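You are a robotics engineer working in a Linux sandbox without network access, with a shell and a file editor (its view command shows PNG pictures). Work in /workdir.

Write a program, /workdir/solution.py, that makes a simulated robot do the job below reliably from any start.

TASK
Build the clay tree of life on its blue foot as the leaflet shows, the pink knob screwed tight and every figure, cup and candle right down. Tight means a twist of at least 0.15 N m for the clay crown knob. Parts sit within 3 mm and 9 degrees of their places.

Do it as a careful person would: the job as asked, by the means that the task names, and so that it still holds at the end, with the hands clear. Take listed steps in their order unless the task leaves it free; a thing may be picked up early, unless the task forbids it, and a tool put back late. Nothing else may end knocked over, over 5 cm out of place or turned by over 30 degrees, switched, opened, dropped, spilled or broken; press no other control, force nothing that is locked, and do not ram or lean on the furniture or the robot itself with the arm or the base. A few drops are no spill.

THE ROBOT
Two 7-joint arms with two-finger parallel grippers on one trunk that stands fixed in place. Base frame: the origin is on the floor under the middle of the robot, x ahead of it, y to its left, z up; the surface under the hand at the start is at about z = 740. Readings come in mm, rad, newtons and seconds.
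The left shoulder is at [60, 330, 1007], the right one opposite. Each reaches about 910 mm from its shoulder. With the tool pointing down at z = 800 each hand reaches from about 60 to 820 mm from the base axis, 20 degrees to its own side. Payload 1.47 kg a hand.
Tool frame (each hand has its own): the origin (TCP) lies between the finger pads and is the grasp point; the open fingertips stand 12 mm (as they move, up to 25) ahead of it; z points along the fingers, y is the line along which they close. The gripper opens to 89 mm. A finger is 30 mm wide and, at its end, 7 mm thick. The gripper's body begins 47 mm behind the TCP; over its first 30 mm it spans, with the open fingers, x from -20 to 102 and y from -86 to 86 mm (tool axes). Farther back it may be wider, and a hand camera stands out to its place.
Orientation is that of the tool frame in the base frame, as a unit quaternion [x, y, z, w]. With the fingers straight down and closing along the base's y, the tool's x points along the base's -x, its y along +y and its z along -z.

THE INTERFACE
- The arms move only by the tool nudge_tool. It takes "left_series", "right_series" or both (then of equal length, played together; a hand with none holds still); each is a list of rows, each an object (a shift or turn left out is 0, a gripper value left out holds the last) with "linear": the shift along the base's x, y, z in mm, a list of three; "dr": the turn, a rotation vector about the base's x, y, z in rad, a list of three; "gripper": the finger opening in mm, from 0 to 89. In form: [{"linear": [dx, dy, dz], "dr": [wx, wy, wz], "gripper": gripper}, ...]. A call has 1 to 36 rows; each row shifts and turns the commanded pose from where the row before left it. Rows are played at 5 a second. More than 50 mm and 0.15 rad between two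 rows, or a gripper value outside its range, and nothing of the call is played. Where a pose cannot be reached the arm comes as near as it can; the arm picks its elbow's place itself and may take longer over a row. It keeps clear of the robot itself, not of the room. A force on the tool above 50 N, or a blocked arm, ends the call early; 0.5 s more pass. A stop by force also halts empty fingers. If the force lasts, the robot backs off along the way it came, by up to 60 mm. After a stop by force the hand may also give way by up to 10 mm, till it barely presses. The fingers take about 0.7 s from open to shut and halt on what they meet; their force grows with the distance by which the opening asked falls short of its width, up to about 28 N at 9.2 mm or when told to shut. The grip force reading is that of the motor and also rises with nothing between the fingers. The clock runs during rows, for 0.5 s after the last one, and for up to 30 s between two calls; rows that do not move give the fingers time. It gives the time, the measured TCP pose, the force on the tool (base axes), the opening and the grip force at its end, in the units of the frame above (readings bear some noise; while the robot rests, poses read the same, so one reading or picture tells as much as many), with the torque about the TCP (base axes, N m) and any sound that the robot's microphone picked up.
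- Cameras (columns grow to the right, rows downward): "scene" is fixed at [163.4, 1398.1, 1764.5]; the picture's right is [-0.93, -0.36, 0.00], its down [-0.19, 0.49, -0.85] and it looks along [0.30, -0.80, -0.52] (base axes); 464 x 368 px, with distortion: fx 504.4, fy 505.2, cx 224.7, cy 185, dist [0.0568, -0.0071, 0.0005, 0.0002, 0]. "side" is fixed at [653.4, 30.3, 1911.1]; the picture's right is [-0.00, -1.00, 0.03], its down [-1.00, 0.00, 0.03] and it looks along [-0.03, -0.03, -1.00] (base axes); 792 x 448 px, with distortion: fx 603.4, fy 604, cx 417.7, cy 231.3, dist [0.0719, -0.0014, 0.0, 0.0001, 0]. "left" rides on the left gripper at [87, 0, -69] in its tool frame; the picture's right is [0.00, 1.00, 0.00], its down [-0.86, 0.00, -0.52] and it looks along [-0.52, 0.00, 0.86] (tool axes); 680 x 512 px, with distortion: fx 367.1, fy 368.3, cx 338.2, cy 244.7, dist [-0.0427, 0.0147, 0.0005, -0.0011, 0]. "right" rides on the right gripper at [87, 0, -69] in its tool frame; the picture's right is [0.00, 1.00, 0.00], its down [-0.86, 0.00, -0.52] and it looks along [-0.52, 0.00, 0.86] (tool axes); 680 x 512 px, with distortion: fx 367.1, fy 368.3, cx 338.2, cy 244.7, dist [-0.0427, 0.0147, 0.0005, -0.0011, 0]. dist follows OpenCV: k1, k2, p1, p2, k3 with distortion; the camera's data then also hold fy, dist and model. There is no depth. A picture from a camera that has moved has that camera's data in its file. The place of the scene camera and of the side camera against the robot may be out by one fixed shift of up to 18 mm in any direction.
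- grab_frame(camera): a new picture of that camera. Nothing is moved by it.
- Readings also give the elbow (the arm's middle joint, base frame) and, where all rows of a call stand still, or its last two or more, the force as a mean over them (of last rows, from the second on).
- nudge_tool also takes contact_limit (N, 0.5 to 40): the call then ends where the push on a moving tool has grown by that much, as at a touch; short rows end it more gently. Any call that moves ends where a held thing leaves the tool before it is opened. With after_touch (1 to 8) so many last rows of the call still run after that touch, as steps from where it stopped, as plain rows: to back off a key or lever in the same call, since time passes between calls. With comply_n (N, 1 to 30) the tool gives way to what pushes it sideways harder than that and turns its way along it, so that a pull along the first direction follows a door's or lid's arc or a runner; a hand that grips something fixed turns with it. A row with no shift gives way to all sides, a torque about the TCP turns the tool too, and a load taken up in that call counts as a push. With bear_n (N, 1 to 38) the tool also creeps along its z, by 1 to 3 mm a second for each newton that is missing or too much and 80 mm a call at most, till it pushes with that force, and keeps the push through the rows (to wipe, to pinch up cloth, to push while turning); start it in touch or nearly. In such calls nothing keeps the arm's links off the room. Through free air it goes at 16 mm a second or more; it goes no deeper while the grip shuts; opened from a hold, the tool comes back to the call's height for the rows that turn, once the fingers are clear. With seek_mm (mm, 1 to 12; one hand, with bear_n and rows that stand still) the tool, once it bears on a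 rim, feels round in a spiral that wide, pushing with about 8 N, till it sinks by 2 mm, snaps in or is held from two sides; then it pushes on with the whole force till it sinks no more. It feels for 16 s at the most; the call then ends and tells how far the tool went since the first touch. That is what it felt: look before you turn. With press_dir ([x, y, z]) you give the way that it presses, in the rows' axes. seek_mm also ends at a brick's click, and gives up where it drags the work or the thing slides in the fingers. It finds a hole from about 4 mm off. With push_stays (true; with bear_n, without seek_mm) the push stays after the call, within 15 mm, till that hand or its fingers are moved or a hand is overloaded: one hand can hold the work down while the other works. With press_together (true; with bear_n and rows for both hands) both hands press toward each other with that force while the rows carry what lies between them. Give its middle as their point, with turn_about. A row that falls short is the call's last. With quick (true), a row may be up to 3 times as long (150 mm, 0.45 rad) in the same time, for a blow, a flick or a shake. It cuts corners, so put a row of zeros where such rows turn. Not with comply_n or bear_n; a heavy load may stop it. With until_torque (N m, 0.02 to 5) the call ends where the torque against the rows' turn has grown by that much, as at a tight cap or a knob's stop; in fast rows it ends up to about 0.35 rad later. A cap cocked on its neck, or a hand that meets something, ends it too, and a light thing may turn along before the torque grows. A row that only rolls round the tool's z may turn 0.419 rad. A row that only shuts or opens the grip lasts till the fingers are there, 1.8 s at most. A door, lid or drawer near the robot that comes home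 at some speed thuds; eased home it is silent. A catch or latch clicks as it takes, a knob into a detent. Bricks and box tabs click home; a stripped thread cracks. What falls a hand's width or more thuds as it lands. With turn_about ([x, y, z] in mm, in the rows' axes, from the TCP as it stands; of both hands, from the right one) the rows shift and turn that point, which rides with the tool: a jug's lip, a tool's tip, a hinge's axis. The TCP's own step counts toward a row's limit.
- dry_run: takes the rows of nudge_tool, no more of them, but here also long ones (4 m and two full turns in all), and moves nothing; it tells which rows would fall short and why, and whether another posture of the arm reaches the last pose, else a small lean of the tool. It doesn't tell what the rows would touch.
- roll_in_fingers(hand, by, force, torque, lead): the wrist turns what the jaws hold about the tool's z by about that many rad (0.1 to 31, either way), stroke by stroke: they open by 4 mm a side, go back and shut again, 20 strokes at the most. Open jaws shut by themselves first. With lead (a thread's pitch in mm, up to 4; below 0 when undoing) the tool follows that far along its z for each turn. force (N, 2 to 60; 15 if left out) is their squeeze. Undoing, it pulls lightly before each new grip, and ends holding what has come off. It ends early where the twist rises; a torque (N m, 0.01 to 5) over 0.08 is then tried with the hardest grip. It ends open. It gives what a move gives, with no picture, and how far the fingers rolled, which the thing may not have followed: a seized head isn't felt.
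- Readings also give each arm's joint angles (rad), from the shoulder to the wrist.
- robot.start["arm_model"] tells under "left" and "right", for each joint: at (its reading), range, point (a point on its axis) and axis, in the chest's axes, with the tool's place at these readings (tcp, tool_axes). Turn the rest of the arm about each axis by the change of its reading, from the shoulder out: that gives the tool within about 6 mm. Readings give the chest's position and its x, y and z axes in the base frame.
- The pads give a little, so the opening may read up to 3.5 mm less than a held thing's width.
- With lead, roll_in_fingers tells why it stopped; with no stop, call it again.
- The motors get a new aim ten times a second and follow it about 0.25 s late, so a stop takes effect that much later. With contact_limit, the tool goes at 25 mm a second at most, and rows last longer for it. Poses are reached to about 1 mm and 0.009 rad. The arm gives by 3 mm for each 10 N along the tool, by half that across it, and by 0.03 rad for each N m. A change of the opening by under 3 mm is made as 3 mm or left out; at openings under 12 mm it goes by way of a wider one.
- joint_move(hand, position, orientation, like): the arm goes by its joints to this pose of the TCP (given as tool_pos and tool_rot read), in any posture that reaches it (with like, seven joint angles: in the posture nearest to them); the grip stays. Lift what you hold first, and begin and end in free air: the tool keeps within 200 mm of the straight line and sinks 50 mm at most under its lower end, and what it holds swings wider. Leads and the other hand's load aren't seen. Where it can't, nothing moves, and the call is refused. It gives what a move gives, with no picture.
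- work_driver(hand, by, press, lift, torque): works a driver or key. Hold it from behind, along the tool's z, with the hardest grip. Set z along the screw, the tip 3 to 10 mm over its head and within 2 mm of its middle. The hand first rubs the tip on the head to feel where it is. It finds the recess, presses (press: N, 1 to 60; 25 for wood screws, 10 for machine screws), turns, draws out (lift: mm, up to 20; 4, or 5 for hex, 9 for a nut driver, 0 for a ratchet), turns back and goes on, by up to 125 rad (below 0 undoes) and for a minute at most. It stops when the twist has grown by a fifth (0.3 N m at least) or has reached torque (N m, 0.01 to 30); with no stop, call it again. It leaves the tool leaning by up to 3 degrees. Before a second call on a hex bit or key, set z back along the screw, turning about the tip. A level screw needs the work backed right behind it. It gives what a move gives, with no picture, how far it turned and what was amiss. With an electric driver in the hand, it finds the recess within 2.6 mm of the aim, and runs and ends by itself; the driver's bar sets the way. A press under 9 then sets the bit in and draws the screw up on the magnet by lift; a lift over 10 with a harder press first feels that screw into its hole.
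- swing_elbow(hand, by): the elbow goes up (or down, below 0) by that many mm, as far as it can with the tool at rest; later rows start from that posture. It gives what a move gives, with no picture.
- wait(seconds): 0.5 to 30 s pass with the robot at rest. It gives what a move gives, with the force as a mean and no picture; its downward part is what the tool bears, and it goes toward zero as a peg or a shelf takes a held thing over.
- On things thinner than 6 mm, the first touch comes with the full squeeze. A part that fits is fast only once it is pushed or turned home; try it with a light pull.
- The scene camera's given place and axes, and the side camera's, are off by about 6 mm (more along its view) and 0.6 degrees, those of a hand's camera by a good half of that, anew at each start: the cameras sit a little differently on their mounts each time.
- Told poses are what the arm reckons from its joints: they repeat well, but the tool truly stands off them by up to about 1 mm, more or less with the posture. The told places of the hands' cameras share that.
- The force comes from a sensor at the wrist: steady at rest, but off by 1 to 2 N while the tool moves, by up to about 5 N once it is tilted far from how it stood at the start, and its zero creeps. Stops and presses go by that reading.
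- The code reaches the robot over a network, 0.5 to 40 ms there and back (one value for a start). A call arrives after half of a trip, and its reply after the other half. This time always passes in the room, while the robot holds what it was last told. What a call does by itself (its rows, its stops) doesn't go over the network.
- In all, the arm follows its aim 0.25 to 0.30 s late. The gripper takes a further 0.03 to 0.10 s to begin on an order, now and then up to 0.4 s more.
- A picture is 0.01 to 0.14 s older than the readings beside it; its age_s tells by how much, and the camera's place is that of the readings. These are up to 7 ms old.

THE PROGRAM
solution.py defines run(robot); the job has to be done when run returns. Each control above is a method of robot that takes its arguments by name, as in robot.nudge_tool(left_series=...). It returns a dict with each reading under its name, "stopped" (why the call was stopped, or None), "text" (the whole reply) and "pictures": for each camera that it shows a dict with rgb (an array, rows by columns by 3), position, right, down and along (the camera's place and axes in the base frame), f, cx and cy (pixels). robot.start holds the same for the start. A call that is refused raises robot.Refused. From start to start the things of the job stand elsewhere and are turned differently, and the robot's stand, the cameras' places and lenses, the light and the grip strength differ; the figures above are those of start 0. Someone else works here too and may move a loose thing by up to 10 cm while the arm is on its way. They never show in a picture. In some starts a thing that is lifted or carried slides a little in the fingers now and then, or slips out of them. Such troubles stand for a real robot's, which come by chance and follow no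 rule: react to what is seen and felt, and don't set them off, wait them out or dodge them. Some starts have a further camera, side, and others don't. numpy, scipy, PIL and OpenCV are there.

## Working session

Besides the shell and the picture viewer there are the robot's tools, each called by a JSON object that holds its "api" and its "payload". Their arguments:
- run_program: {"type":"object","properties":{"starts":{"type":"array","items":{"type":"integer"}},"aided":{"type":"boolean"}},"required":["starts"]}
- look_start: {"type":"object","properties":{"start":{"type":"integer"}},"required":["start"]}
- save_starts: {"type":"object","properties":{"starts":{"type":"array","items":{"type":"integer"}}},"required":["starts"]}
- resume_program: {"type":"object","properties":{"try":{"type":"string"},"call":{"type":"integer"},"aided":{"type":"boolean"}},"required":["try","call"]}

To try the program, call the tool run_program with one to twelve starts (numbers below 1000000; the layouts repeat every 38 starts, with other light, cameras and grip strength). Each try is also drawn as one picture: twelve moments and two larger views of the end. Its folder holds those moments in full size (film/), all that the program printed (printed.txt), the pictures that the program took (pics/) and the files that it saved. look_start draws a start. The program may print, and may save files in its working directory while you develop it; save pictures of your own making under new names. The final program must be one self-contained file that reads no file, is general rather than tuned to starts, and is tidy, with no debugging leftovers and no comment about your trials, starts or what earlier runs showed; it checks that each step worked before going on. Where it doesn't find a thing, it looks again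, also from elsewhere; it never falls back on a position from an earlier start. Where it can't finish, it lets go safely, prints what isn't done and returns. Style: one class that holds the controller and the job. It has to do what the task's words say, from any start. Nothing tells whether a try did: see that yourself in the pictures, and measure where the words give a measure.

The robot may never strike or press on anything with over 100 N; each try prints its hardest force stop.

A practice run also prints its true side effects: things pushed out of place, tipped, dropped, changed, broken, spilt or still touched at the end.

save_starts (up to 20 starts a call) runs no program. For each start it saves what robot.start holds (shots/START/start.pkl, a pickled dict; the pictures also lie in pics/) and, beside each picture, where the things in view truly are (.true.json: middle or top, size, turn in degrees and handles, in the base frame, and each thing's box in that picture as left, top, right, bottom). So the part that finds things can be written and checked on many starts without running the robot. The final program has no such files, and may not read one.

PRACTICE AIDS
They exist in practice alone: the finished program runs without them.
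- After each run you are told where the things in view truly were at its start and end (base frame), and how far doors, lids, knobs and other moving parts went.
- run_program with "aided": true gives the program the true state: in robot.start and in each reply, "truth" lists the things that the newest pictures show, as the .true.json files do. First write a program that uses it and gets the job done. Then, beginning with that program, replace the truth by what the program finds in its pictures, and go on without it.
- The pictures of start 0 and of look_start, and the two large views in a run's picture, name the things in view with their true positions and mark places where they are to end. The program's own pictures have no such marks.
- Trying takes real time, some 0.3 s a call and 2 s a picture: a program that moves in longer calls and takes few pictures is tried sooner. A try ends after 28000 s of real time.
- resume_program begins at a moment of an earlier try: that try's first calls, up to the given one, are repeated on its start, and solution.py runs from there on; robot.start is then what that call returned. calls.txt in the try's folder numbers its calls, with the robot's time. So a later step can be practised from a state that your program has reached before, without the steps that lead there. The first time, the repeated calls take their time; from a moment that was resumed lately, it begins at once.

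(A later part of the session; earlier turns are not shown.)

```bash
cd /workdir && cat src/f_arm.py src/g_grips.py
```

```text
# ---------------------------------------------------------------- the arms

DOWN = pose(axes=np.diag([1.0, -1.0, -1.0]))
LENS = np.array([87.0, 0, -69])


def eye_pose(point, azimuth, tilt, span):
    """The tool's pose at which its camera looks at the point from this far."""
    return pose(point) @ turn(Z, azimuth) @ turn(Y, -tilt) @ DOWN @ pose(span * unit((0.52, 0, -0.855)) - LENS)


def arm_model(start, hand):
    chest = pose(start["chest position"], np.transpose(start["chest axes"]))
    model = start["arm_model"][hand]
    axes = Rotation.from_matrix(np.transpose(model["tool_axes"])).as_matrix()
    low, high = np.transpose(model["range"])
    return Record(at=np.array(model["at"]), low=low + 0.08, high=high - 0.08, points=apply(chest, model["point"]),
                  axes=np.array([unit(chest[:3, :3] @ axis) for axis in model["axis"]]),
                  tool=chest @ pose(model["tcp"], axes), shoulder=apply(chest, model["point"][0]))


def forward(arm, angles):
    """The tool's pose and each joint's point and axis at these joint angles."""
    axes, offset = np.eye(3), np.zeros(3)
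    points, pivots = np.empty((2, 7, 3))
    for k, change in enumerate(angles - arm.at):
        points[k], pivots[k] = axes @ arm.points[k] + offset, axes @ arm.axes[k]
        axes = axes @ spin(arm.axes[k] * change)
        offset = points[k] - axes @ arm.points[k]
    return pose(offset, axes) @ arm.tool, points, pivots


def solve(arm, goal, angles):
    """Joint angles near the given ones, with the elbow up, that bring the tool to the goal; or None."""
    angles = np.clip(angles, arm.low, arm.high)
    for attempt in range(30):
        tool, points, pivots = forward(arm, angles)
        error = np.r_[(goal[:3, 3] - tool[:3, 3]) / 300, cv2.Rodrigues(goal[:3, :3] @ tool[:3, :3].T)[0].ravel()]
        if error @ error < 4e-6:
            return angles
        slopes = np.r_[np.cross(pivots, tool[:3, 3] - points).T / 300, pivots.T]
        drift = np.array([0, 0, -0.2 * angles[2] * (attempt < 8), 0, 0, 0, 0])
        step = drift + slopes.T @ np.linalg.solve(slopes @ slopes.T + 2e-3 * np.eye(6), error - slopes @ drift)
        angles = np.clip(angles + step * min(1, 0.5 / np.abs(step).max()), arm.low, arm.high)
    return None


def posture(arm, goal):
    """Joint angles for the goal in the arm's plain posture, or None."""
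    wrist = apply(goal, (0, 0, -247)) - arm.shoulder
    if np.linalg.norm(wrist) > 722:
        return None
    stretch = np.clip(np.linalg.norm(wrist) / 720, 0.4, 0.95)
    angles = np.array([np.radians(heading(wrist)) * np.sign(arm.axes[0, 2]), 2.2 * stretch - 1.4, 0,
                       3.5 - 2.6 * stretch, 0, 1.0, 0])
    tool = forward(arm, angles)[0]
    twist = heading(goal[:3, :3].T @ aligning(tool[:3, 2], goal[:3, 2])[:3, :3] @ tool[:3, 0])
    angles[6] = -np.radians(twist) * np.sign(arm.axes[6] @ arm.tool[:3, 2])
    return solve(arm, goal, angles)


# ---------------------------------------------------------------- room to move

def hull(solids):
    """The solids' face planes side by side, for quick gaps."""
    most = max(len(piece.offsets) for piece in solids)
    planes = np.array([np.resize(np.column_stack([piece.normals, piece.offsets]), (most, 4)) for piece in solids])
    corners = np.concatenate([piece.points for piece in solids])
    return Record(planes=np.float32(planes), outermost=corners[ConvexHull(corners).vertices], solids=solids,
                  middle=(corners.min(0) + corners.max(0)) / 2, half=np.ptp(corners, axis=0) / 2)


def gaps(shape, points):
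    """At least how far each point lies outside the shape."""
    heights = shape.planes[..., :3].reshape(-1, 3) @ np.float32(points).T + shape.planes[..., 3].reshape(-1, 1)
    return heights.reshape(*shape.planes.shape[:2], -1).max(1).min(0)


@functools.cache
def gripper(width):
    tip, half = finger_reach(width), width / 2
    finger = [rounded(16, tip - 41.3, tip, 3.9, half, half + 6.9),
              box((-8.2, 8.2), (half + 6.9, half + 13.8), (tip - 50, tip - 9.4)),
              box((-15, 15), (half + 3, half + 19), (tip - 39,)) + box((-15, 15), (14, 45), (-85,))
              + box((-7, 7), (half + 39,), (tip - 58, tip - 68))]
    trunk = [box((-22, 29), (-52, 52), (-45,)) + box((-38, 38), (-52, 52), (-150,)),
             slab([(30, -130), (30, -117), (82, -87), (87, -96)], -6, 6),
             slab([(73, -78), (87, -99), (112, -85), (98, -63)], -14, 14),
             box((-58, -25), (-17, 17), (-119, -80)), box((-10, 10), (-54, 54), (-174, -154)),
             lathe([(38, -150), (38, -297)], 8)]
    return hull([solid("dark", points, turn(Z, side)) for points in finger for side in (0, 180)]
                + [solid("white", points) for points in trunk])


@functools.cache
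def gripper_skin(width):
    return np.concatenate([skin(gripper(width).solids[:4], 2.5), skin(gripper(width).solids[4:], 7)])


@functools.cache
def envelope(name):
    """A slightly coarse hull of a part, for carrying it past other things."""
    sort = KINDS[name]
    normals = spread_directions(40)
    piece = Record(normals=normals, offsets=-(sort.corners @ normals.T).max(0),
                   points=sort.corners[ConvexHull(sort.corners).vertices])
    return hull([piece])


def cloud(points, floor=-np.inf):
    """Points to keep clear of, sorted into small cubes, over a level floor."""
    points = np.concatenate([*points, np.full((1, 3), 1e4)])
    points = points[points[:, 2] > floor + 1]
    cube = np.unique(np.floor(points / 14).astype(int) @ (1, 1000, 1000000), return_inverse=True)[1]
    counts, points = np.bincount(cube), points[np.argsort(cube)]
    starts = np.cumsum(counts) - counts
    low, high = np.minimum.reduceat(points, starts), np.maximum.reduceat(points, starts)
    return Record(points=points, starts=starts, counts=counts, centres=(low + high) / 2,
                  radii=np.linalg.norm(high - low, axis=1) / 2, floor=floor)


def cropped(obstacles, middle, radius):
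    near = np.linalg.norm(obstacles.centres - middle, axis=1) < radius
    return Record(**{**vars(obstacles), **{name: getattr(obstacles, name)[near]
                                           for name in ("starts", "counts", "centres", "radii")}})


def clearance(shape, place, obstacles, enough):
    """The gap between a posed shape and the obstacles, up to enough."""
    back = inverse(place)
    gap = min(enough, (shape.outermost @ place[2, :3]).min() + place[2, 3] - obstacles.floor)
    centres = apply(back, obstacles.centres)
    near = np.flatnonzero((np.abs(centres - shape.middle) < shape.half + gap + 12).all(1))
    if len(near):
        rough = gaps(shape, centres[near])
        gap = min(gap, (rough + obstacles.radii[near]).min())
        near = near[rough - obstacles.radii[near] < gap]
    if len(near):
        counts = obstacles.counts[near]
        members = np.repeat(obstacles.starts[near] - np.cumsum(counts) + counts, counts) + np.arange(counts.sum())
        gap = min(gap, gaps(shape, apply(back, obstacles.points[members])).min())
    return gap


def limb_points(arm, angles):
    """Points along the forearm and wrist, each within 52 mm of the arm's skin."""
    tool, joints, _ = forward(arm, angles)
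    return np.concatenate([np.linspace(joints[3], joints[5], 10), np.linspace(joints[5], apply(tool, (0, 0, -247)), 3)])


def limb_clearance(arm, angles, obstacles):
    limb = limb_points(arm, angles)
    points = obstacles.centres[obstacles.centres[:, 2] > limb[:, 2].min() - 110]
    return min(cdist(points, limb).min() - 10, limb[:, 2].min() - obstacles.floor) - 52


# ---------------------------------------------------------------- paths

def length(a, b):
    """The size of a move in mm, with a turn counted by the row's limits."""
    return max(distance(a, b), 330 * np.linalg.norm(rotation_between(a, b)))


def between(start, end):
    count = int(np.ceil(length(start, end) / 20 - 1e-3))
    return [start] + [blend(start, end, k / count) for k in range(1, count + 1)]


def swung(arm, first, last, start, end):
    """A straight move that rolls the hand the way round that its wrist can go."""
    lean = aligning(start[:3, 2], end[:3, 2])
    roll = heading((lean @ start)[:3, :3].T @ end[:3, 0])
    unrolled = solve(arm, end @ turn(Z, -roll), first)
    if unrolled is None:
        unrolled = first
    needed = np.degrees(last[6] - unrolled[6]) * np.sign(arm.axes[6] @ arm.tool[:3, 2])
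    roll = needed + wrap(roll - needed)
    upright = end @ turn(Z, -roll)
    count = int(np.ceil(max(distance(start, end), 5.8 * (abs(roll) + angle(start[:3, 2], end[:3, 2]))) / 20 - 1e-3))
    return [start] + [blend(start, upright, k / count) @ turn(Z, roll * k / count) for k in range(1, count + 1)]


def eased(path, stride):
    """Poses along the path, one for each row, that start and end slowly."""
    along = np.cumsum([0] + [length(a, b) + 1e-6 for a, b in zip(path, path[1:])])
    pace = [1.0]
    while sum(pace) * stride < along[-1] * 1.02 or len(pace) < min(3, along[-1] / 6):
        count = len(pace) + 1
        pace = [min(1, 0.4 * (k + 1), 0.4 * (count - k)) for k in range(count)]
    places = np.interp(np.cumsum(pace) / sum(pace) * along[-1], along, np.arange(len(path)))
    return [blend(path[int(min(place, len(path) - 2))], path[int(min(place, len(path) - 2)) + 1],
                  place - int(min(place, len(path) - 2))) for place in places]


# ---------------------------------------------------------------- grips

def pinch(a, b, doubt, degrees=None):
    """Two points for the pads, how much less this grip is to be trusted, and the heading that it closes along."""
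    way = unit(np.subtract(b, a)) if degrees is None else turn(Z, degrees)[:3, 0]
    return Record(points=np.array([a, b], float), doubt=doubt, way=way, width=round(np.subtract(b, a) @ way))


def across(height, width, doubt, x=0.0, degrees=0):
    return pinch(*apply(turn(Z, degrees), [(x, -width / 2, height), (x, width / 2, height)]), doubt)


PINCHES = {
    "marigold": [across(14, 33.4, 0, degrees=15), across(14, 34.6, 0.2), across(10, 32, 0.8, degrees=15)],
    "cup": [across(16.5, 24.8, 0), across(6.2, 35.6, 1.5)],
    "bird": [across(16.7, 21, 0),
             *(pinch((-19.6, 3.1 * side, 27.5), (20.6, 0, 29.2), 1.8, -14 * side) for side in (-1, 1))],
    "sun": [across(33, 11, 0), *(pinch((-28.4, y, 33), (28.4, y, 33), 0.5) for y in (-2.5, 2.5))],
    "long candle": [across(58, 13.7, 0), across(45, 13.7, 0.3)],
    "short candle": [across(39, 13.7, 0), across(30, 13.7, 0.3)],
    "short bead": [across(11, 41.2, 0)],
    "tall bead": [across(22, 41.4, 0)],
    "knob": [across(26, 21.6, 0), across(9, 35.2, 0.3)],
    "wide bough": [across(12, 17.5, 0, 45), across(12, 17.5, 1, 62), across(12, 44.6, 0.5)],
    "narrow bough": [across(12, 44.6, 0), across(12, 17.6, 0.3, 42)],
}
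# The directions, in a part's own axes, that may point up when it is laid aside.
RESTS = {"marigold": [(0.845, 0.226, 0.485), (0.961, 0.257, 0.105), (0.94, 0.25, -0.22)],
         "cup": [(0.755, 0, 0.656), (0.946, 0, -0.326)],
         "bird": [(0.22, 0.96, 0.17), (0.22, -0.96, 0.17)], "sun": [(0, 1, -0.06), (0, -1, -0.06)]}
# Where on the pad the part is touched: how far from the fingertip, and how far from the pad's middle line.
OVERLAPS = [(4.5, 0), (7, 0), (10, 0), (15, 0), (15, -8), (15, 8),
            *((margin + 1.5, side * (15 - margin)) for margin in range(3, 12) for side in (-1, 1))]
HOVER = 45


def site_of(sort, places, rise, obstacles, any_way=False, axial=False):
    """Where a part is taken or set down: the poses with their turns about its own axis, and the room round them.

    Turns that change the part's look count only with any_way, and at a penalty."""
    turns = [degrees for degrees in range(0, 360, 15) if any_way or degrees % (sort.period or 15) == 0]
    return Record(kind=sort, rise=rise, obstacles=obstacles, axial=axial,
                  nearby=cropped(obstacles, places[0][:3, 3], 290),
                  places=np.array([place @ turn(Z, degrees) for place in places for degrees in turns]),
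                  penalties=np.tile([2.5 * (degrees % (sort.period or 15) > 0) for degrees in turns], len(places)))


def only_first(site):
    return Record(**{**vars(site), "places": site.places[:1], "penalties": site.penalties[:1]})


@functools.cache
def grips(name):
    """The ways to hold a part: each with the tool's pose in the part's frame, the width and a cost."""
    sort, found = KINDS[name], []
    body = cloud([sort.skin])
    for each in PINCHES[name]:
        middle, x = each.points.mean(0), unit(np.cross(each.way, Z))
        line = pose(middle, np.column_stack([x, each.way, np.cross(x, each.way)]))
        flips = (0, 180) if sort.period == 360 or abs(middle[0]) > 0.1 else (0,)
        for flip, tilt, (depth, aside) in itertools.product(flips, range(-150, 151, 10), OVERLAPS):
            tip = line @ turn(Z, flip) @ turn(Y, -tilt) @ DOWN @ shift(-aside, 0, depth)
            tool, touch = tip @ shift(z=-finger_reach(each.width)), apply(inverse(tip), each.points)
            hold = min(-touch[:, 2].max() - 1.5, 15 - np.abs(touch[:, 0]).max(), 8)
            if hold > 2.4 and clearance(gripper(each.width + 3), tool, body, 2) > 1.1:
                found.append(Record(tool=tool, width=each.width, axial=tilt == aside == 0,
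                                    cost=each.doubt + (8 - hold) ** 2 / 14 + (abs(aside) + abs(depth - 10)) / 40))
    return found


def squeeze(points, reach):
    """Where flat pads meet these points, given from the fingertips: the two spots, and how steep the part is there."""
    inside = [points[(np.abs(points[:, 0]) < 15 + more) & (points[:, 2] < more - 1)] for more in (0, 3)]
    if len(inside[0]) < 8 or inside[0][:, 2].min() < -reach:
        return None
    spots_, slope = [], 0
    for side in (-1, 1):
        most, beyond = ((side * each[:, 1]).max() for each in inside)
        spots_.append(inside[0][side * inside[0][:, 1] > most - 0.5].mean(0))
        slope = max(slope, (beyond - most) / 3)
    return np.array(spots_), slope


def makeshift_grips(sort, place):
    """Further ways to hold a part just as it lies, found from its shape."""
    body, found = cloud([sort.skin]), []
    points, middle = apply(place, sort.skin), apply(place, sort.centre)
    for azimuth, tilt in itertools.product(range(0, 360, 12), (-30, -15, 0, 15, 30, 50)):
        frame = turn(Z, azimuth) @ turn(Y, -tilt) @ DOWN
        corner = 16 * abs(frame[2, 0]) + max(points[:, 2].min() + 1.5, points[:, 2].max() - 24)
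        for aside in np.arange(-sort.size - 10, sort.size + 10, 4):
            tip = shift(*middle[:2], corner) @ turn(Z, azimuth) @ shift(aside) @ turn(Y, -tilt) @ DOWN
            touch = squeeze(apply(inverse(tip), points), 60)
            if touch is None:
                continue
            (a, b), slope = touch
            width, askew = round(b[1] - a[1]), angle(b - a, Y)
            tool = inverse(place) @ tip @ shift(0, (a[1] + b[1]) / 2, -finger_reach(min(width, 89)))
            lever = abs(apply(inverse(tip), middle)[0] - (a[0] + b[0]) / 2)
            if 5 < width < 75 and askew < 18 and slope < 0.3 and clearance(gripper(width + 3), tool, body, 2) > 1:
                found.append(Record(tool=tool, width=width, axial=False,
                                    cost=2 + askew / 6 + 4 * slope + lever / 20 + np.abs([a[0], b[0]]).max() / 15))
    return found


def tightness(gap):
    return (10 - np.minimum(gap, 10)) ** 2 / 35


def strain(arm, tools):
    """A quick cost of tool poses by their lean and reach; infinite for those that are out of the question."""
    lean = np.degrees(np.arccos(np.clip(-tools[..., 2, 2], -1, 1)))
    wrist = tools[..., :3, 3] - 247 * tools[..., :3, 2] - arm.shoulder
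    reach = np.linalg.norm(wrist, axis=-1)
    outward = wrist[..., :2] / np.linalg.norm(wrist[..., :2], axis=-1, keepdims=True)
    inward = -((tools[..., :2, 0] * np.abs(tools[..., 2, 2:3]) + tools[..., :2, 2] * tools[..., 2, 0:1]) * outward).sum(-1)
    cost = (lean / 50) ** 2 + (np.maximum(reach - 640, 0) / 50) ** 2 + np.maximum(inward - 0.6, 0) * 3 \
        + np.maximum(-(tools[..., :2, 2] * outward).sum(-1), 0) * 2
    return np.where((lean < 88) & (reach < 712), cost, np.inf)


def way_in(tool):
    """The direction from which open fingers come to this pose: from above, in the plane of the pads."""
    return unit(Z - tool[:3, 1] * tool[2, 1])


def sweep(shape, tool, way, span, obstacles):
    """The least gap of a shape that is shifted from this pose along a line."""
    gap = 10
    for step in (0, 6, *np.linspace(14, span, int(span / 12))):
        gap = min(gap, clearance(shape, pose(step * way) @ tool, obstacles, 10))
        if gap < 1:
            break
    return gap


def access(arm, site, grip, column, penalty):
    """How the grip can be used on the part at one of the site's places, or None."""
    tool = site.places[column] @ grip.tool
    gap = sweep(gripper(grip.width), tool, Z, site.rise, site.nearby)
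    if gap < 1:
        return None
    way, body = way_in(tool), apply(inverse(grip.tool), site.kind.skin)
    sizes = (grip.width, max(grip.width, round(2 * np.abs(body[:, 1]).max())))
    uses = [(0, 0)]
    for opening in {min(89, size + slack) for size in sizes for slack in (7, 12)}:
        room = min(gap, sweep(gripper(opening), tool, way, HOVER, site.nearby))
        if room > uses[-1][0]:
            own = min(gaps(gripper(opening), body - step * way @ tool[:3, :3]).min() for step in range(0, HOVER, 7))
            uses = sorted(uses + [(min(room, own + 4) if own > 1.2 else 0, -opening)])
    gap, opening = uses[-1]
    if gap < 1:
        return None
    for stop in (tool, shift(z=max(site.rise, HOVER)) @ tool):
        angles = posture(arm, stop)
        if angles is None or abs(angles[6]) > 2.75 or limb_clearance(arm, angles, site.obstacles) < 12:
            return None
    return Record(cost=tightness(gap) + strain(arm, tool) + penalty, opening=-opening, gap=gap,
                  place=site.places[column], tool=tool, grip=grip)


def chooser(arm, site, options, shunned=()):
    """For each grip a lower bound of its cost at the site, and a function for its best use there.

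    Tool poses near the shunned ones cost more."""
    if not options:
        return Record(bounds=np.zeros(0), doubts=np.zeros(0))
    tools = site.places[None] @ np.array([grip.tool for grip in options])[:, None]
    penalties = np.zeros(tools.shape[:2]) + site.penalties
    for tool in shunned:
        penalties += 2 * ((np.linalg.norm(tools[..., :3, 3] - tool[:3, 3], axis=-1) < 20)
                          & ((tools[..., :3, :3] * tool[:3, :3]).sum((-1, -2)) > 2.87))
    bounds = strain(arm, tools) + penalties
    widths = np.array([grip.width for grip in options])
    for width in set(widths):
        rows = tools[widths == width]
        lowest = (rows[..., 2, :3] @ gripper(width).outermost.T).min(-1) + rows[..., 2, 3] - site.obstacles.floor
        bounds[widths == width] += np.where(lowest < 1, np.inf, tightness(lowest))
    if site.axial:
        bounds[[not grip.axial for grip in options]] = np.inf

    @functools.cache
    def best(row):
        found = None
        for column in np.argsort(bounds[row]):
            if not bounds[row, column] < (found.cost - 0.2 if found else np.inf):
                break
            use = access(arm, site, options[row], column, penalties[row, column])
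            if use and (not found or use.cost < found.cost):
                found = use
        return found

    return Record(bounds=bounds.min(1), best=best, doubts=np.array([grip.cost for grip in options]))


def transfer(source, target, limit):
    """The cheapest grip, under the limit, that both choosers can use."""
    found = None
    own = source.doubts
    bounds = own + source.bounds + target.bounds
    for row in np.argsort(bounds):
        if not bounds[row] < limit:
            break
        pick = source.best(row)
        place = pick and own[row] + pick.cost + target.bounds[row] < limit and target.best(row)
        if place and own[row] + pick.cost + place.cost < limit:
            found = Record(pick=pick, place=place, cost=own[row] + pick.cost + place.cost)
            limit = found.cost - 0.3
    return found


def cheapest(sources, targets, limit):
    """The cheapest transfer under the limit; a later hand has to be clearly better than the first."""
    best = None
    for hand in sources:
        found = transfer(sources[hand], targets[hand], best.cost - 0.8 if best else limit)
        if found:
            best = Record(**vars(found), hand=hand, rest=None)
    return best


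def rests(thing, spot, height):
    """The poses in which a part may be laid aside at this spot."""
    sort = thing.kind
    attitudes_ = [turn(Z, yaw) @ aligning(up, Z) for up in RESTS.get(sort.name, [Z])
                  for yaw in range(0, 360 if sort.name in RESTS else sort.period or 1, 30)]
    return [resting(sort, attitude, np.r_[spot, 0], Z, height + 2 * (sort.name == "bird")) for attitude in attitudes_]


# ---------------------------------------------------------------- the leaflet

ROD_TOP = 162.0
PITCH = 1.2
SCREW_TRAVEL = 6.0
TWIST = 0.26
TIGHTENING = "tightening of the knob"


def seat(name, carrier, place, entry=PEG):
    """Where a part sits on the part that carries it, and how far it slides down to get there."""
    return Record(kind=KINDS[name], carrier=carrier, place=place, entry=entry)


def on_rod(name, height):
    return seat(name, "foot", shift(z=height), ROD_TOP - height)


ENDS = {"left": turn(Z, 0), "right": turn(Z, 180)}
SEATS = {
    **{f"{row} {end} marigold": seat("marigold", "foot", shift(x, y, 36))
       for row, y in (("far", -39), ("near", 39)) for end, x in (("left", 39), ("right", -39))},
    "short bead": on_rod("short bead", 36),
    "wide bough": on_rod("wide bough", 58),
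    **{f"{end} bird": seat("bird", "wide bough", way @ shift(95, 0, 38) @ turn(Z, 180)) for end, way in ENDS.items()},
    "tall bead": on_rod("tall bead", 82),
    "narrow bough": on_rod("narrow bough", 126),
    "knob": on_rod("knob", 150),
    **{f"upper {end} cup": seat("cup", "narrow bough", way @ shift(57, 0, 48)) for end, way in ENDS.items()},
    **{f"lower {end} cup": seat("cup", "wide bough", way @ shift(145, 0, 50)) for end, way in ENDS.items()},
    "sun": seat("sun", "foot", shift(z=183.5)),
    **{f"{tier} {end} candle": seat(f"{size} candle", f"{tier} {end} cup", shift(z=9.5), 13.5)
       for tier, size in (("upper", "short"), ("lower", "long")) for end in ENDS},
}
```

```bash
cd /workdir && sed -n 1,400p src/h_job.py
```

```text
# ---------------------------------------------------------------- the robot at work

class Trouble(Exception):
    """A step that did not work and may be tried again."""


def other(hand):
    return HANDS[1 - HANDS.index(hand)]


def among(thing, things):
    return any(thing is each for each in things)


class TreeBuilder:
    """Drives both arms and builds the tree."""

    def __init__(self, robot):
        self.robot = robot
        self.now = robot.start
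        self.arms = {hand: arm_model(robot.start, hand) for hand in HANDS}
        self.aims = {hand: Record(pose=self.tool(hand), count=1) for hand in HANDS}
        self.mounts = {hand: np.eye(4) for hand in HANDS}
        self.gains = {}
        self.table = Record(height=740.0, corners=None, backdrop=None)
        self.things = []
        self.tree = {}
        self.held = {}
        self.shunned = {hand: [] for hand in HANDS}
        self.tight = False
        self.foot_lost = False
        self.doubted = np.eye(4)
        self.last_seen = np.array([500.0, 0, 0])

    # -- readings

    def ask(self, name, **arguments):
        try:
            return getattr(self.robot, name)(**arguments)
        except self.robot.Refused as refusal:
            raise Trouble(f"{name} was refused: {refusal}") from refusal

    def call(self, name, **arguments):
        self.now = self.ask(name, **arguments)
        return self.now["stopped"]

    def tool(self, hand):
        return pose(self.now[f"{hand}_tool_pos"], Rotation.from_quat(self.now[f"{hand}_tool_rot"]).as_matrix())

    def angles(self, hand):
        return np.array(self.now[f"{hand}_joint angles"])

    def width(self, hand):
        return float(np.clip(self.now[f"{hand}_width"], 0, 89))

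    def force(self, hand):
        return np.array(self.now[f"{hand}_wrist_force"])

    def side(self, hand):
        return np.sign(self.arms[hand].shoulder[1])

    # -- moving

    def rows(self, hand, poses):
        return [{"linear": (b[:3, 3] - a[:3, 3]).tolist(), "dr": rotation_between(a, b).tolist()}
                for a, b in zip([self.aims[hand].pose, *poses], poses)]

    def play(self, hand, poses, **options):
        """Moves the hand through the poses, one row each, and keeps track of the commanded pose."""
        aim, rows = self.aims[hand], self.rows(hand, poses)
        for first in range(0, len(rows), 36):
            if self.call("nudge_tool", **{f"{hand}_series": rows[first:first + 36]}, **options):
                break
        if self.now["stopped"] or "bear_n" in options or length(poses[-1], self.tool(hand)) > 12:
            self.reset_aim(hand)
        else:
            aim.count = min(aim.count + 1, 6)
            aim.pose = blend(poses[-1], self.tool(hand), 1 / aim.count * (np.linalg.norm(self.force(hand)) < 2))
        return self.now["stopped"]

    def reset_aim(self, hand):
        self.aims[hand] = Record(pose=self.tool(hand), count=1)

    def glide(self, hand, goal, stride=45.0, **options):
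        if self.play(hand, eased([self.aims[hand].pose, goal], stride), **options):
            raise Trouble(f"the {hand} hand was stopped: {self.now['stopped']}")

    def jaws(self, hand, opening):
        if abs(opening - self.width(hand)) > 1.5:
            self.call("nudge_tool", **{f"{hand}_series": [{"gripper": float(opening)}]})

    def obstacles(self, hand=None, without=(), coming=()):
        """All things at rest, the parts coming into these seats, and for a hand also the other arm."""
        left_out = [*without, *(hold.thing for hold in self.held.values())]
        points = [apply(thing.pose, thing.kind.skin) for thing in self.things if not among(thing, left_out)]
        points += [self.table.backdrop, *(apply(self.seat_pose(key), SEATS[key].kind.skin) for key in coming)]
        if hand:
            far = other(hand)
            limb = limb_points(self.arms[far], self.angles(far))[:, None] + 52 * spread_directions(24)
            points += [apply(self.tool(far), gripper_skin(round(self.width(far)))), limb.reshape(-1, 3)]
            if far in self.held:
                points.append(apply(self.tool(far) @ self.held[far].part, self.held[far].thing.kind.skin))
        return cloud(points, self.table.height)

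    def room(self, hand, tool, obstacles, enough):
        """The gap round the hand and its load at this pose."""
        gap = clearance(gripper(round(self.width(hand))), tool, obstacles, enough)
        if hand in self.held:
            hold = self.held[hand]
            gap = min(gap, clearance(envelope(hold.thing.kind.name), tool @ hold.part, obstacles, enough))
        return gap

    def way_out(self, hand, tool, obstacles):
        """The pose in free air that the roomiest straight shift from this one leads to."""
        least, best = min(self.room(hand, tool, obstacles, 22) - 0.5, 2), (np.inf, tool)
        for way in (Z, -tool[:3, 2], *spread_directions(90)[:30]):
            cost = 0.3 * (1 - way[2])
            for step in range(0, 220, 8):
                gap = self.room(hand, pose(step * way) @ tool, obstacles, 22)
                cost += tightness(gap) + 0.04
                if gap < least or cost > best[0]:
                    break
                if gap > 21:
                    best = (cost, pose(step * way) @ tool)
                    break
        return best[1]

    def routes(self, hand, goal):
        """Ways to the goal that keep clear of everything, the lowest first, as stretches with their strides."""
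        arm, obstacles, start = self.arms[hand], self.obstacles(hand), self.aims[hand].pose
        final = posture(arm, goal)

        def free(tool):
            needed = (margin + 0.2 * length(tool, end) for margin, end in zip(margins, ends))
            return self.room(hand, tool, obstacles, 22) >= min(20, *needed)

        for hemmed_in in (False, True) if final is not None else ():
            ends = [self.way_out(hand, end, obstacles) if hemmed_in else end for end in (start, goal)]
            margins = [self.room(hand, end, obstacles, 22) - 2 for end in ends]
            top = max(end[2, 3] for end in ends)
            for rise, pull in [(None, 0), *itertools.product((0, 35, 70, 110, 160, 220, 290), (0, 110))]:
                above = [end if rise is None else
                         shift(*pull * unit((arm.shoulder - end[:3, 3])[:2]), top + rise - end[2, 3]) @ end
                         for end in ends]
                stretches = [between(start, ends[0]), between(ends[0], above[0]),
                             swung(arm, self.angles(hand), final, *above),
                             between(above[1], ends[1]), between(ends[1], goal)]
                if all(map(free, sum(stretches[1:4], []))) and self.follows(hand, sum(stretches, []), obstacles):
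                    yield [each for each in zip(stretches, (12, 47, 47, 47, 12)) if len(each[0]) > 1]

    def follows(self, hand, tools, obstacles):
        arm, angles = self.arms[hand], self.angles(hand)
        for tool in tools:
            angles = solve(arm, tool, angles)
            if angles is None or limb_clearance(arm, angles, obstacles) < 10:
                return False
        return True

    def in_reach(self, hand, tools):
        tools = tools[::-1][::len(tools) // 36 + 1][::-1]
        return "short" not in self.ask("dry_run", **{f"{hand}_series": self.rows(hand, tools)})["text"]

    def travel(self, hand, goal, may_unwind=True):
        for route in itertools.islice(self.routes(hand, goal), 4):
            if not route or self.in_reach(hand, [tool for stretch, _ in route for tool in stretch[1:]]):
                break
        else:
            if not may_unwind:
                raise Trouble(f"no free way for the {hand} hand")
            self.unwind(hand)
            return self.travel(hand, goal, False)
        tools = [tool for stretch, stride in route for tool in eased(stretch, stride)]
        if tools and (self.play(hand, tools) or length(self.tool(hand), goal) > 12):
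            raise Trouble(f"the {hand} hand fell short: {self.now['stopped']}")

    def parking(self, hand):
        return shift(330, 520 * self.side(hand), self.table.height + 300) @ DOWN

    def park(self, hand):
        if length(self.tool(hand), self.parking(hand)) > 10:
            self.travel(hand, self.parking(hand))
        if self.twisted(hand):
            self.unwind(hand)

    def twisted(self, hand):
        plain = posture(self.arms[hand], self.tool(hand))
        return plain is None or np.abs(plain - self.angles(hand))[:3].max() > 0.8

    def unwind(self, hand):
        """Rises into free air and goes by the joints to the parking place, in the arm's plain posture."""
        arm, goal = self.arms[hand], self.parking(hand)
        if length(self.tool(hand), goal) > 10:
            start = self.way_out(hand, self.aims[hand].pose, self.obstacles(hand))
            rise = max(self.table.height + 340 - start[2, 3], 0)
            self.glide(hand, start, 12)
            self.glide(hand, shift(z=min(rise, 90)) @ start, 20)
            self.glide(hand, shift(*0.4 * rise * unit((arm.shoulder - start[:3, 3])[:2]), rise) @ start)
        self.call("joint_move", hand=hand, position=goal[:3, 3].tolist(), like=posture(arm, goal).tolist(),
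                  orientation=Rotation.from_matrix(goal[:3, :3]).as_quat().tolist())
        self.reset_aim(hand)

    # -- looking

    def look(self, hand):
        picture = self.ask("grab_frame", camera=hand)["pictures"][hand]
        if hand not in self.gains:
            self.gains[hand] = wood_gain(np.float32(picture["rgb"]))
        bodies = finger_bodies(self.tool(hand), self.width(hand))
        return make_view(picture, camera_pose(picture) @ self.mounts[hand], self.gains[hand], bodies)

    def look_at(self, hand, points, span, earlier=(), blockers=()):
        """A view of the points from a free place, and from a side that the earlier views don't have."""
        arm, obstacles, middle = self.arms[hand], self.obstacles(hand), np.mean(points, 0)
        tools = np.array([eye_pose(middle, azimuth, tilt, span * far) for azimuth in range(0, 360, 20)
                          for tilt in (-20, 0, 20, 40, 60, 80) for far in (1, 1.35)])
        lenses = tools[:, :3, :3] @ LENS + tools[:, :3, 3]
        spans = np.linalg.norm(lenses - middle, axis=1)
        costs = 0.5 * strain(arm, tools) + 2 * spans / span + [length(tool, self.tool(hand)) / 700 for tool in tools]
        for view in earlier:
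            costs += 5 * np.maximum((lenses - middle) @ unit(view.pose[:3, 3] - middle) / spans, 0.3) ** 2
        for index in np.argsort(costs)[:np.isfinite(costs).sum()]:
            angles = posture(arm, tools[index])
            if (angles is not None and abs(angles[6]) < 2.7 and in_sight(lenses[index], points, blockers)
                    and clearance(gripper(89), tools[index], obstacles, 25) > 24
                    and limb_clearance(arm, angles, obstacles) > 30):
                self.travel(hand, tools[index])
                self.jaws(hand, 89)
                return [self.look(hand)]
        return []

    def remount(self, hand, views, things, reaches):
        change, rise = calibrate(views, things, reaches)
        self.mounts[hand] = self.mounts[hand] @ change
        for view in views:
            view.pose = view.pose @ change
            view.hidden = silhouette(view, view.fingers, 3)
        return rise

    def scan(self, hand):
        """Views of this hand's half of the table, with its camera's colours and mount set right."""
        views, back = [], turn(Z, 180) @ DOWN
        self.glide(other(hand), shift(380, -480 * self.side(hand), 1060) @ back)
        for x, y in ((340, 480), (590, 480), (590, 270), (590, 60), (340, 60), (340, 270)):
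            self.glide(hand, shift(x, y * self.side(hand), 1050) @ back)
            views.append(self.look(hand))
        self.jaws(hand, 35)
        views.append(self.look(hand))
        self.jaws(hand, 89)
        gain = np.median([wood_gain(view.rgb) for view in views], 0)
        self.gains[hand] = self.gains[hand] * gain
        for view in views:
            develop(view, view.rgb * gain)
        self.remount(hand, views[-2:], [], (22, 14, 8, 4, 3, 2, 2))
        for view in views[:-2]:
            view.pose = view.pose @ self.mounts[hand]
            view.hidden = silhouette(view, view.fingers, 3)
        return views

    def survey(self):
        """Looks over the table with both hands and finds all things."""
        views = {hand: self.scan(hand) for hand in HANDS}
        every = views["left"] + views["right"]
        self.table.corners = table_outline(every, self.table.height)
        self.table.backdrop = backdrop(self.table)
        marks = detect(every, self.table, {"foot": 1, "rack": 2, "wide bough": 1, "narrow bough": 1})
        self.table.height += np.mean([self.remount(hand, views[hand], marks, (4, 3, 2, 2)) for hand in HANDS])
        self.things = detect(every, self.table, self.missing())
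        for hand in HANDS:
            self.park(hand)

    def missing(self):
        counts = {name: sort.count - sum(thing.kind is sort for thing in self.things) for name, sort in KINDS.items()}
        return {name: count for name, count in counts.items() if count > 0}

    def loose(self, sort=None):
        busy = [*self.tree.values(), *(hold.thing for hold in self.held.values())]
        return [thing for thing in self.things if sort in (None, thing.kind) and not among(thing, busy)]

    def forget(self, thing):
        self.last_seen = centre_of(thing)
        self.things = [each for each in self.things if each is not thing]

    def bodies(self, without=(), near=None):
        """The solids of the things at rest, or only of those near a point."""
        left_out = [*without, *(hold.thing for hold in self.held.values())]
        return bodies_of(thing for thing in self.things if not among(thing, left_out) and
                         (near is None or np.linalg.norm(centre_of(thing) - near) < thing.kind.size + 150))

    def ready(self, hand):
        """Gets the other arm out of the way, and this one out of a twisted posture."""
        self.park(other(hand))
        if self.twisted(hand):
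            self.park(hand)

    def look_round(self, point, span, hand=None, blockers=()):
        """Views of a point from two sides, by the hand on its side unless another is named."""
        hand = hand or HANDS[int(point[1] < 0)]
        self.ready(hand)
        views = self.look_at(hand, [point], span, blockers=blockers)
        return views + self.look_at(hand, [point], span, views, blockers)

    def parts_missing(self):
        return any(seat.kind.name in self.missing() for seat in SEATS.values())

    def search(self, near):
        """Looks for missing parts: first round this point, then all over the table."""
        low, high = self.table.corners.min(0), self.table.corners.max(0)
        grid = itertools.product(low[0] + np.array([130, 380]), np.linspace(low[1] + 160, high[1] - 160, 5))
        for spot in [near[:2], *sorted(grid, key=lambda spot: np.linalg.norm(spot - near[:2]))]:
            if not self.parts_missing():
                return
            views = self.look_round(np.r_[spot, self.table.height], 320)
            self.things += detect(views, self.table, self.missing(), self.things)

    def search_seat(self, key):
        """Looks whether a missing part has got into this seat, or part of the way."""
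        sort, place = SEATS[key].kind, self.seat_pose(key)
        views = self.look_round(apply(place, sort.centre), 220 + sort.size)
        places = [shift(z=height) @ place @ turn(Z, yaw) for height in np.arange(0, SEATS[key].entry + 2, 4)
                  for yaw in range(0, sort.period or 1, 10)]
        if views:
            best = places[agreement(sort, places, views)[0].argmax()]
            found = fit(sort, best, views, (2, 2, 3, 5, 5, 10), self.bodies(), (9, 6, 4, 3, 2))
            if found.edges > 0.5 and found.colour > 0.2 and not any(overlap(found, each) for each in self.things):
                self.things.append(found)

    def find_foot(self):
        """Finds the foot again, with all that it carries."""
        foot = self.tree["foot"]
        views = self.look_round(centre_of(foot), 380)
        for found in detect(views, self.table, {"foot": 1}):
            yaw = heading(found.pose[:3, 0]) - heading(foot.pose[:3, 0])
            self.relocate("foot", found.pose @ turn(Z, wrap(yaw, 90) - yaw))
            self.foot_lost = False

    def examine(self, hand, thing):
        """Measures a loose part from close by, and checks that its neighbours are still where they were."""
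        middle = centre_of(thing)
        views = self.look_round(middle + 5 * Z, 170 + 0.8 * thing.kind.size, hand, self.bodies([thing]))
        if not views:
            raise Trouble(f"no view of the {thing.kind.name}")
        for each in self.loose():
            if each is not thing and np.linalg.norm(centre_of(each) - middle) < 130 + each.kind.size \
                    and absent(each, views, self.bodies([each], centre_of(each))):
                self.forget(each)
        found = remeasure(thing, views, self.table, [each for each in self.things if each is not thing])
        if found:
            thing.pose = found.pose
        else:
            self.forget(thing)
        if self.missing():
            self.things += detect(views, self.table, self.missing(), self.things)
        if not found:
            raise Trouble(f"the {thing.kind.name} is no longer where it was")

    # -- planning

    def seat_pose(self, key):
        carrier = SEATS[key].carrier
        return (self.tree[carrier].pose if carrier in self.tree else self.seat_pose(carrier)) @ SEATS[key].place

    def in_place(self, thing, key, degrees=4.5):
        """Whether the part is right down in this seat and faces the right way."""
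        place = self.seat_pose(key)
        slack = SCREW_TRAVEL * (key == "knob" and not self.tight)
        offset = thing.pose[:3, 3] - place[:3, 3]
        return (thing.kind is SEATS[key].kind and np.linalg.norm(offset[:2]) < 3 and -4 < offset[2] < 2.5 + slack
                and difference(thing.kind, place, thing.pose) < degrees)

    def lift_of(self, thing):
        """How far a part has to rise to be free: from a hole, or from the rod."""
        x, y, z = apply(inverse(self.tree["foot"].pose), thing.pose[:3, 3])
        return max(30, (ROD_TOP + 12 - z) * (np.hypot(x, y) < 8))

    def seat_site(self, key, thing, obstacles):
        """A figure that lies on its side may first be stood in its socket facing any way."""
        any_way = thing.kind.name in ("bird", "sun") and thing.pose[2, 2] < 0.9
        return site_of(thing.kind, [self.seat_pose(key)], SEATS[key].entry + 12, obstacles, any_way, key == "knob")

    def choosers(self, site, options):
        hands = sorted(HANDS, key=lambda hand: -distance(self.tool(hand), self.parking(hand)))
        return {hand: chooser(self.arms[hand], site, options, self.shunned[hand]) for hand in hands}

    def free_spots(self, obstacles):
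        """A few bare places on the table, handy for both arms and away from where the boughs go."""
        foot = self.tree["foot"].pose
        taken = cKDTree(np.concatenate([obstacles.points, apply(foot, np.outer(np.arange(-170, 171, 20), X))])[:, :2])
        grid = level_grid(self.table.corners.min(0) + 70, self.table.corners.max(0) - 70)[::4, ::4].reshape(-1, 2)
        merit = np.minimum(taken.query(grid)[0], 75) - 0.12 * np.linalg.norm(grid - (470, foot[1, 3] / 2), axis=1)
        found = []
        for spot in grid[np.argsort(-merit)]:
            if len(found) < 3 and all(np.linalg.norm(spot - each) > 90 for each in found):
                found.append(spot)
        return found

    def plan(self, thing, key, limit=12.0, detours=True):
        """The best move of a part toward its seat: straight there, or to a place from where it is easier."""
        sort, earlier = thing.kind, list(SEATS)[:list(SEATS).index(key)]
```

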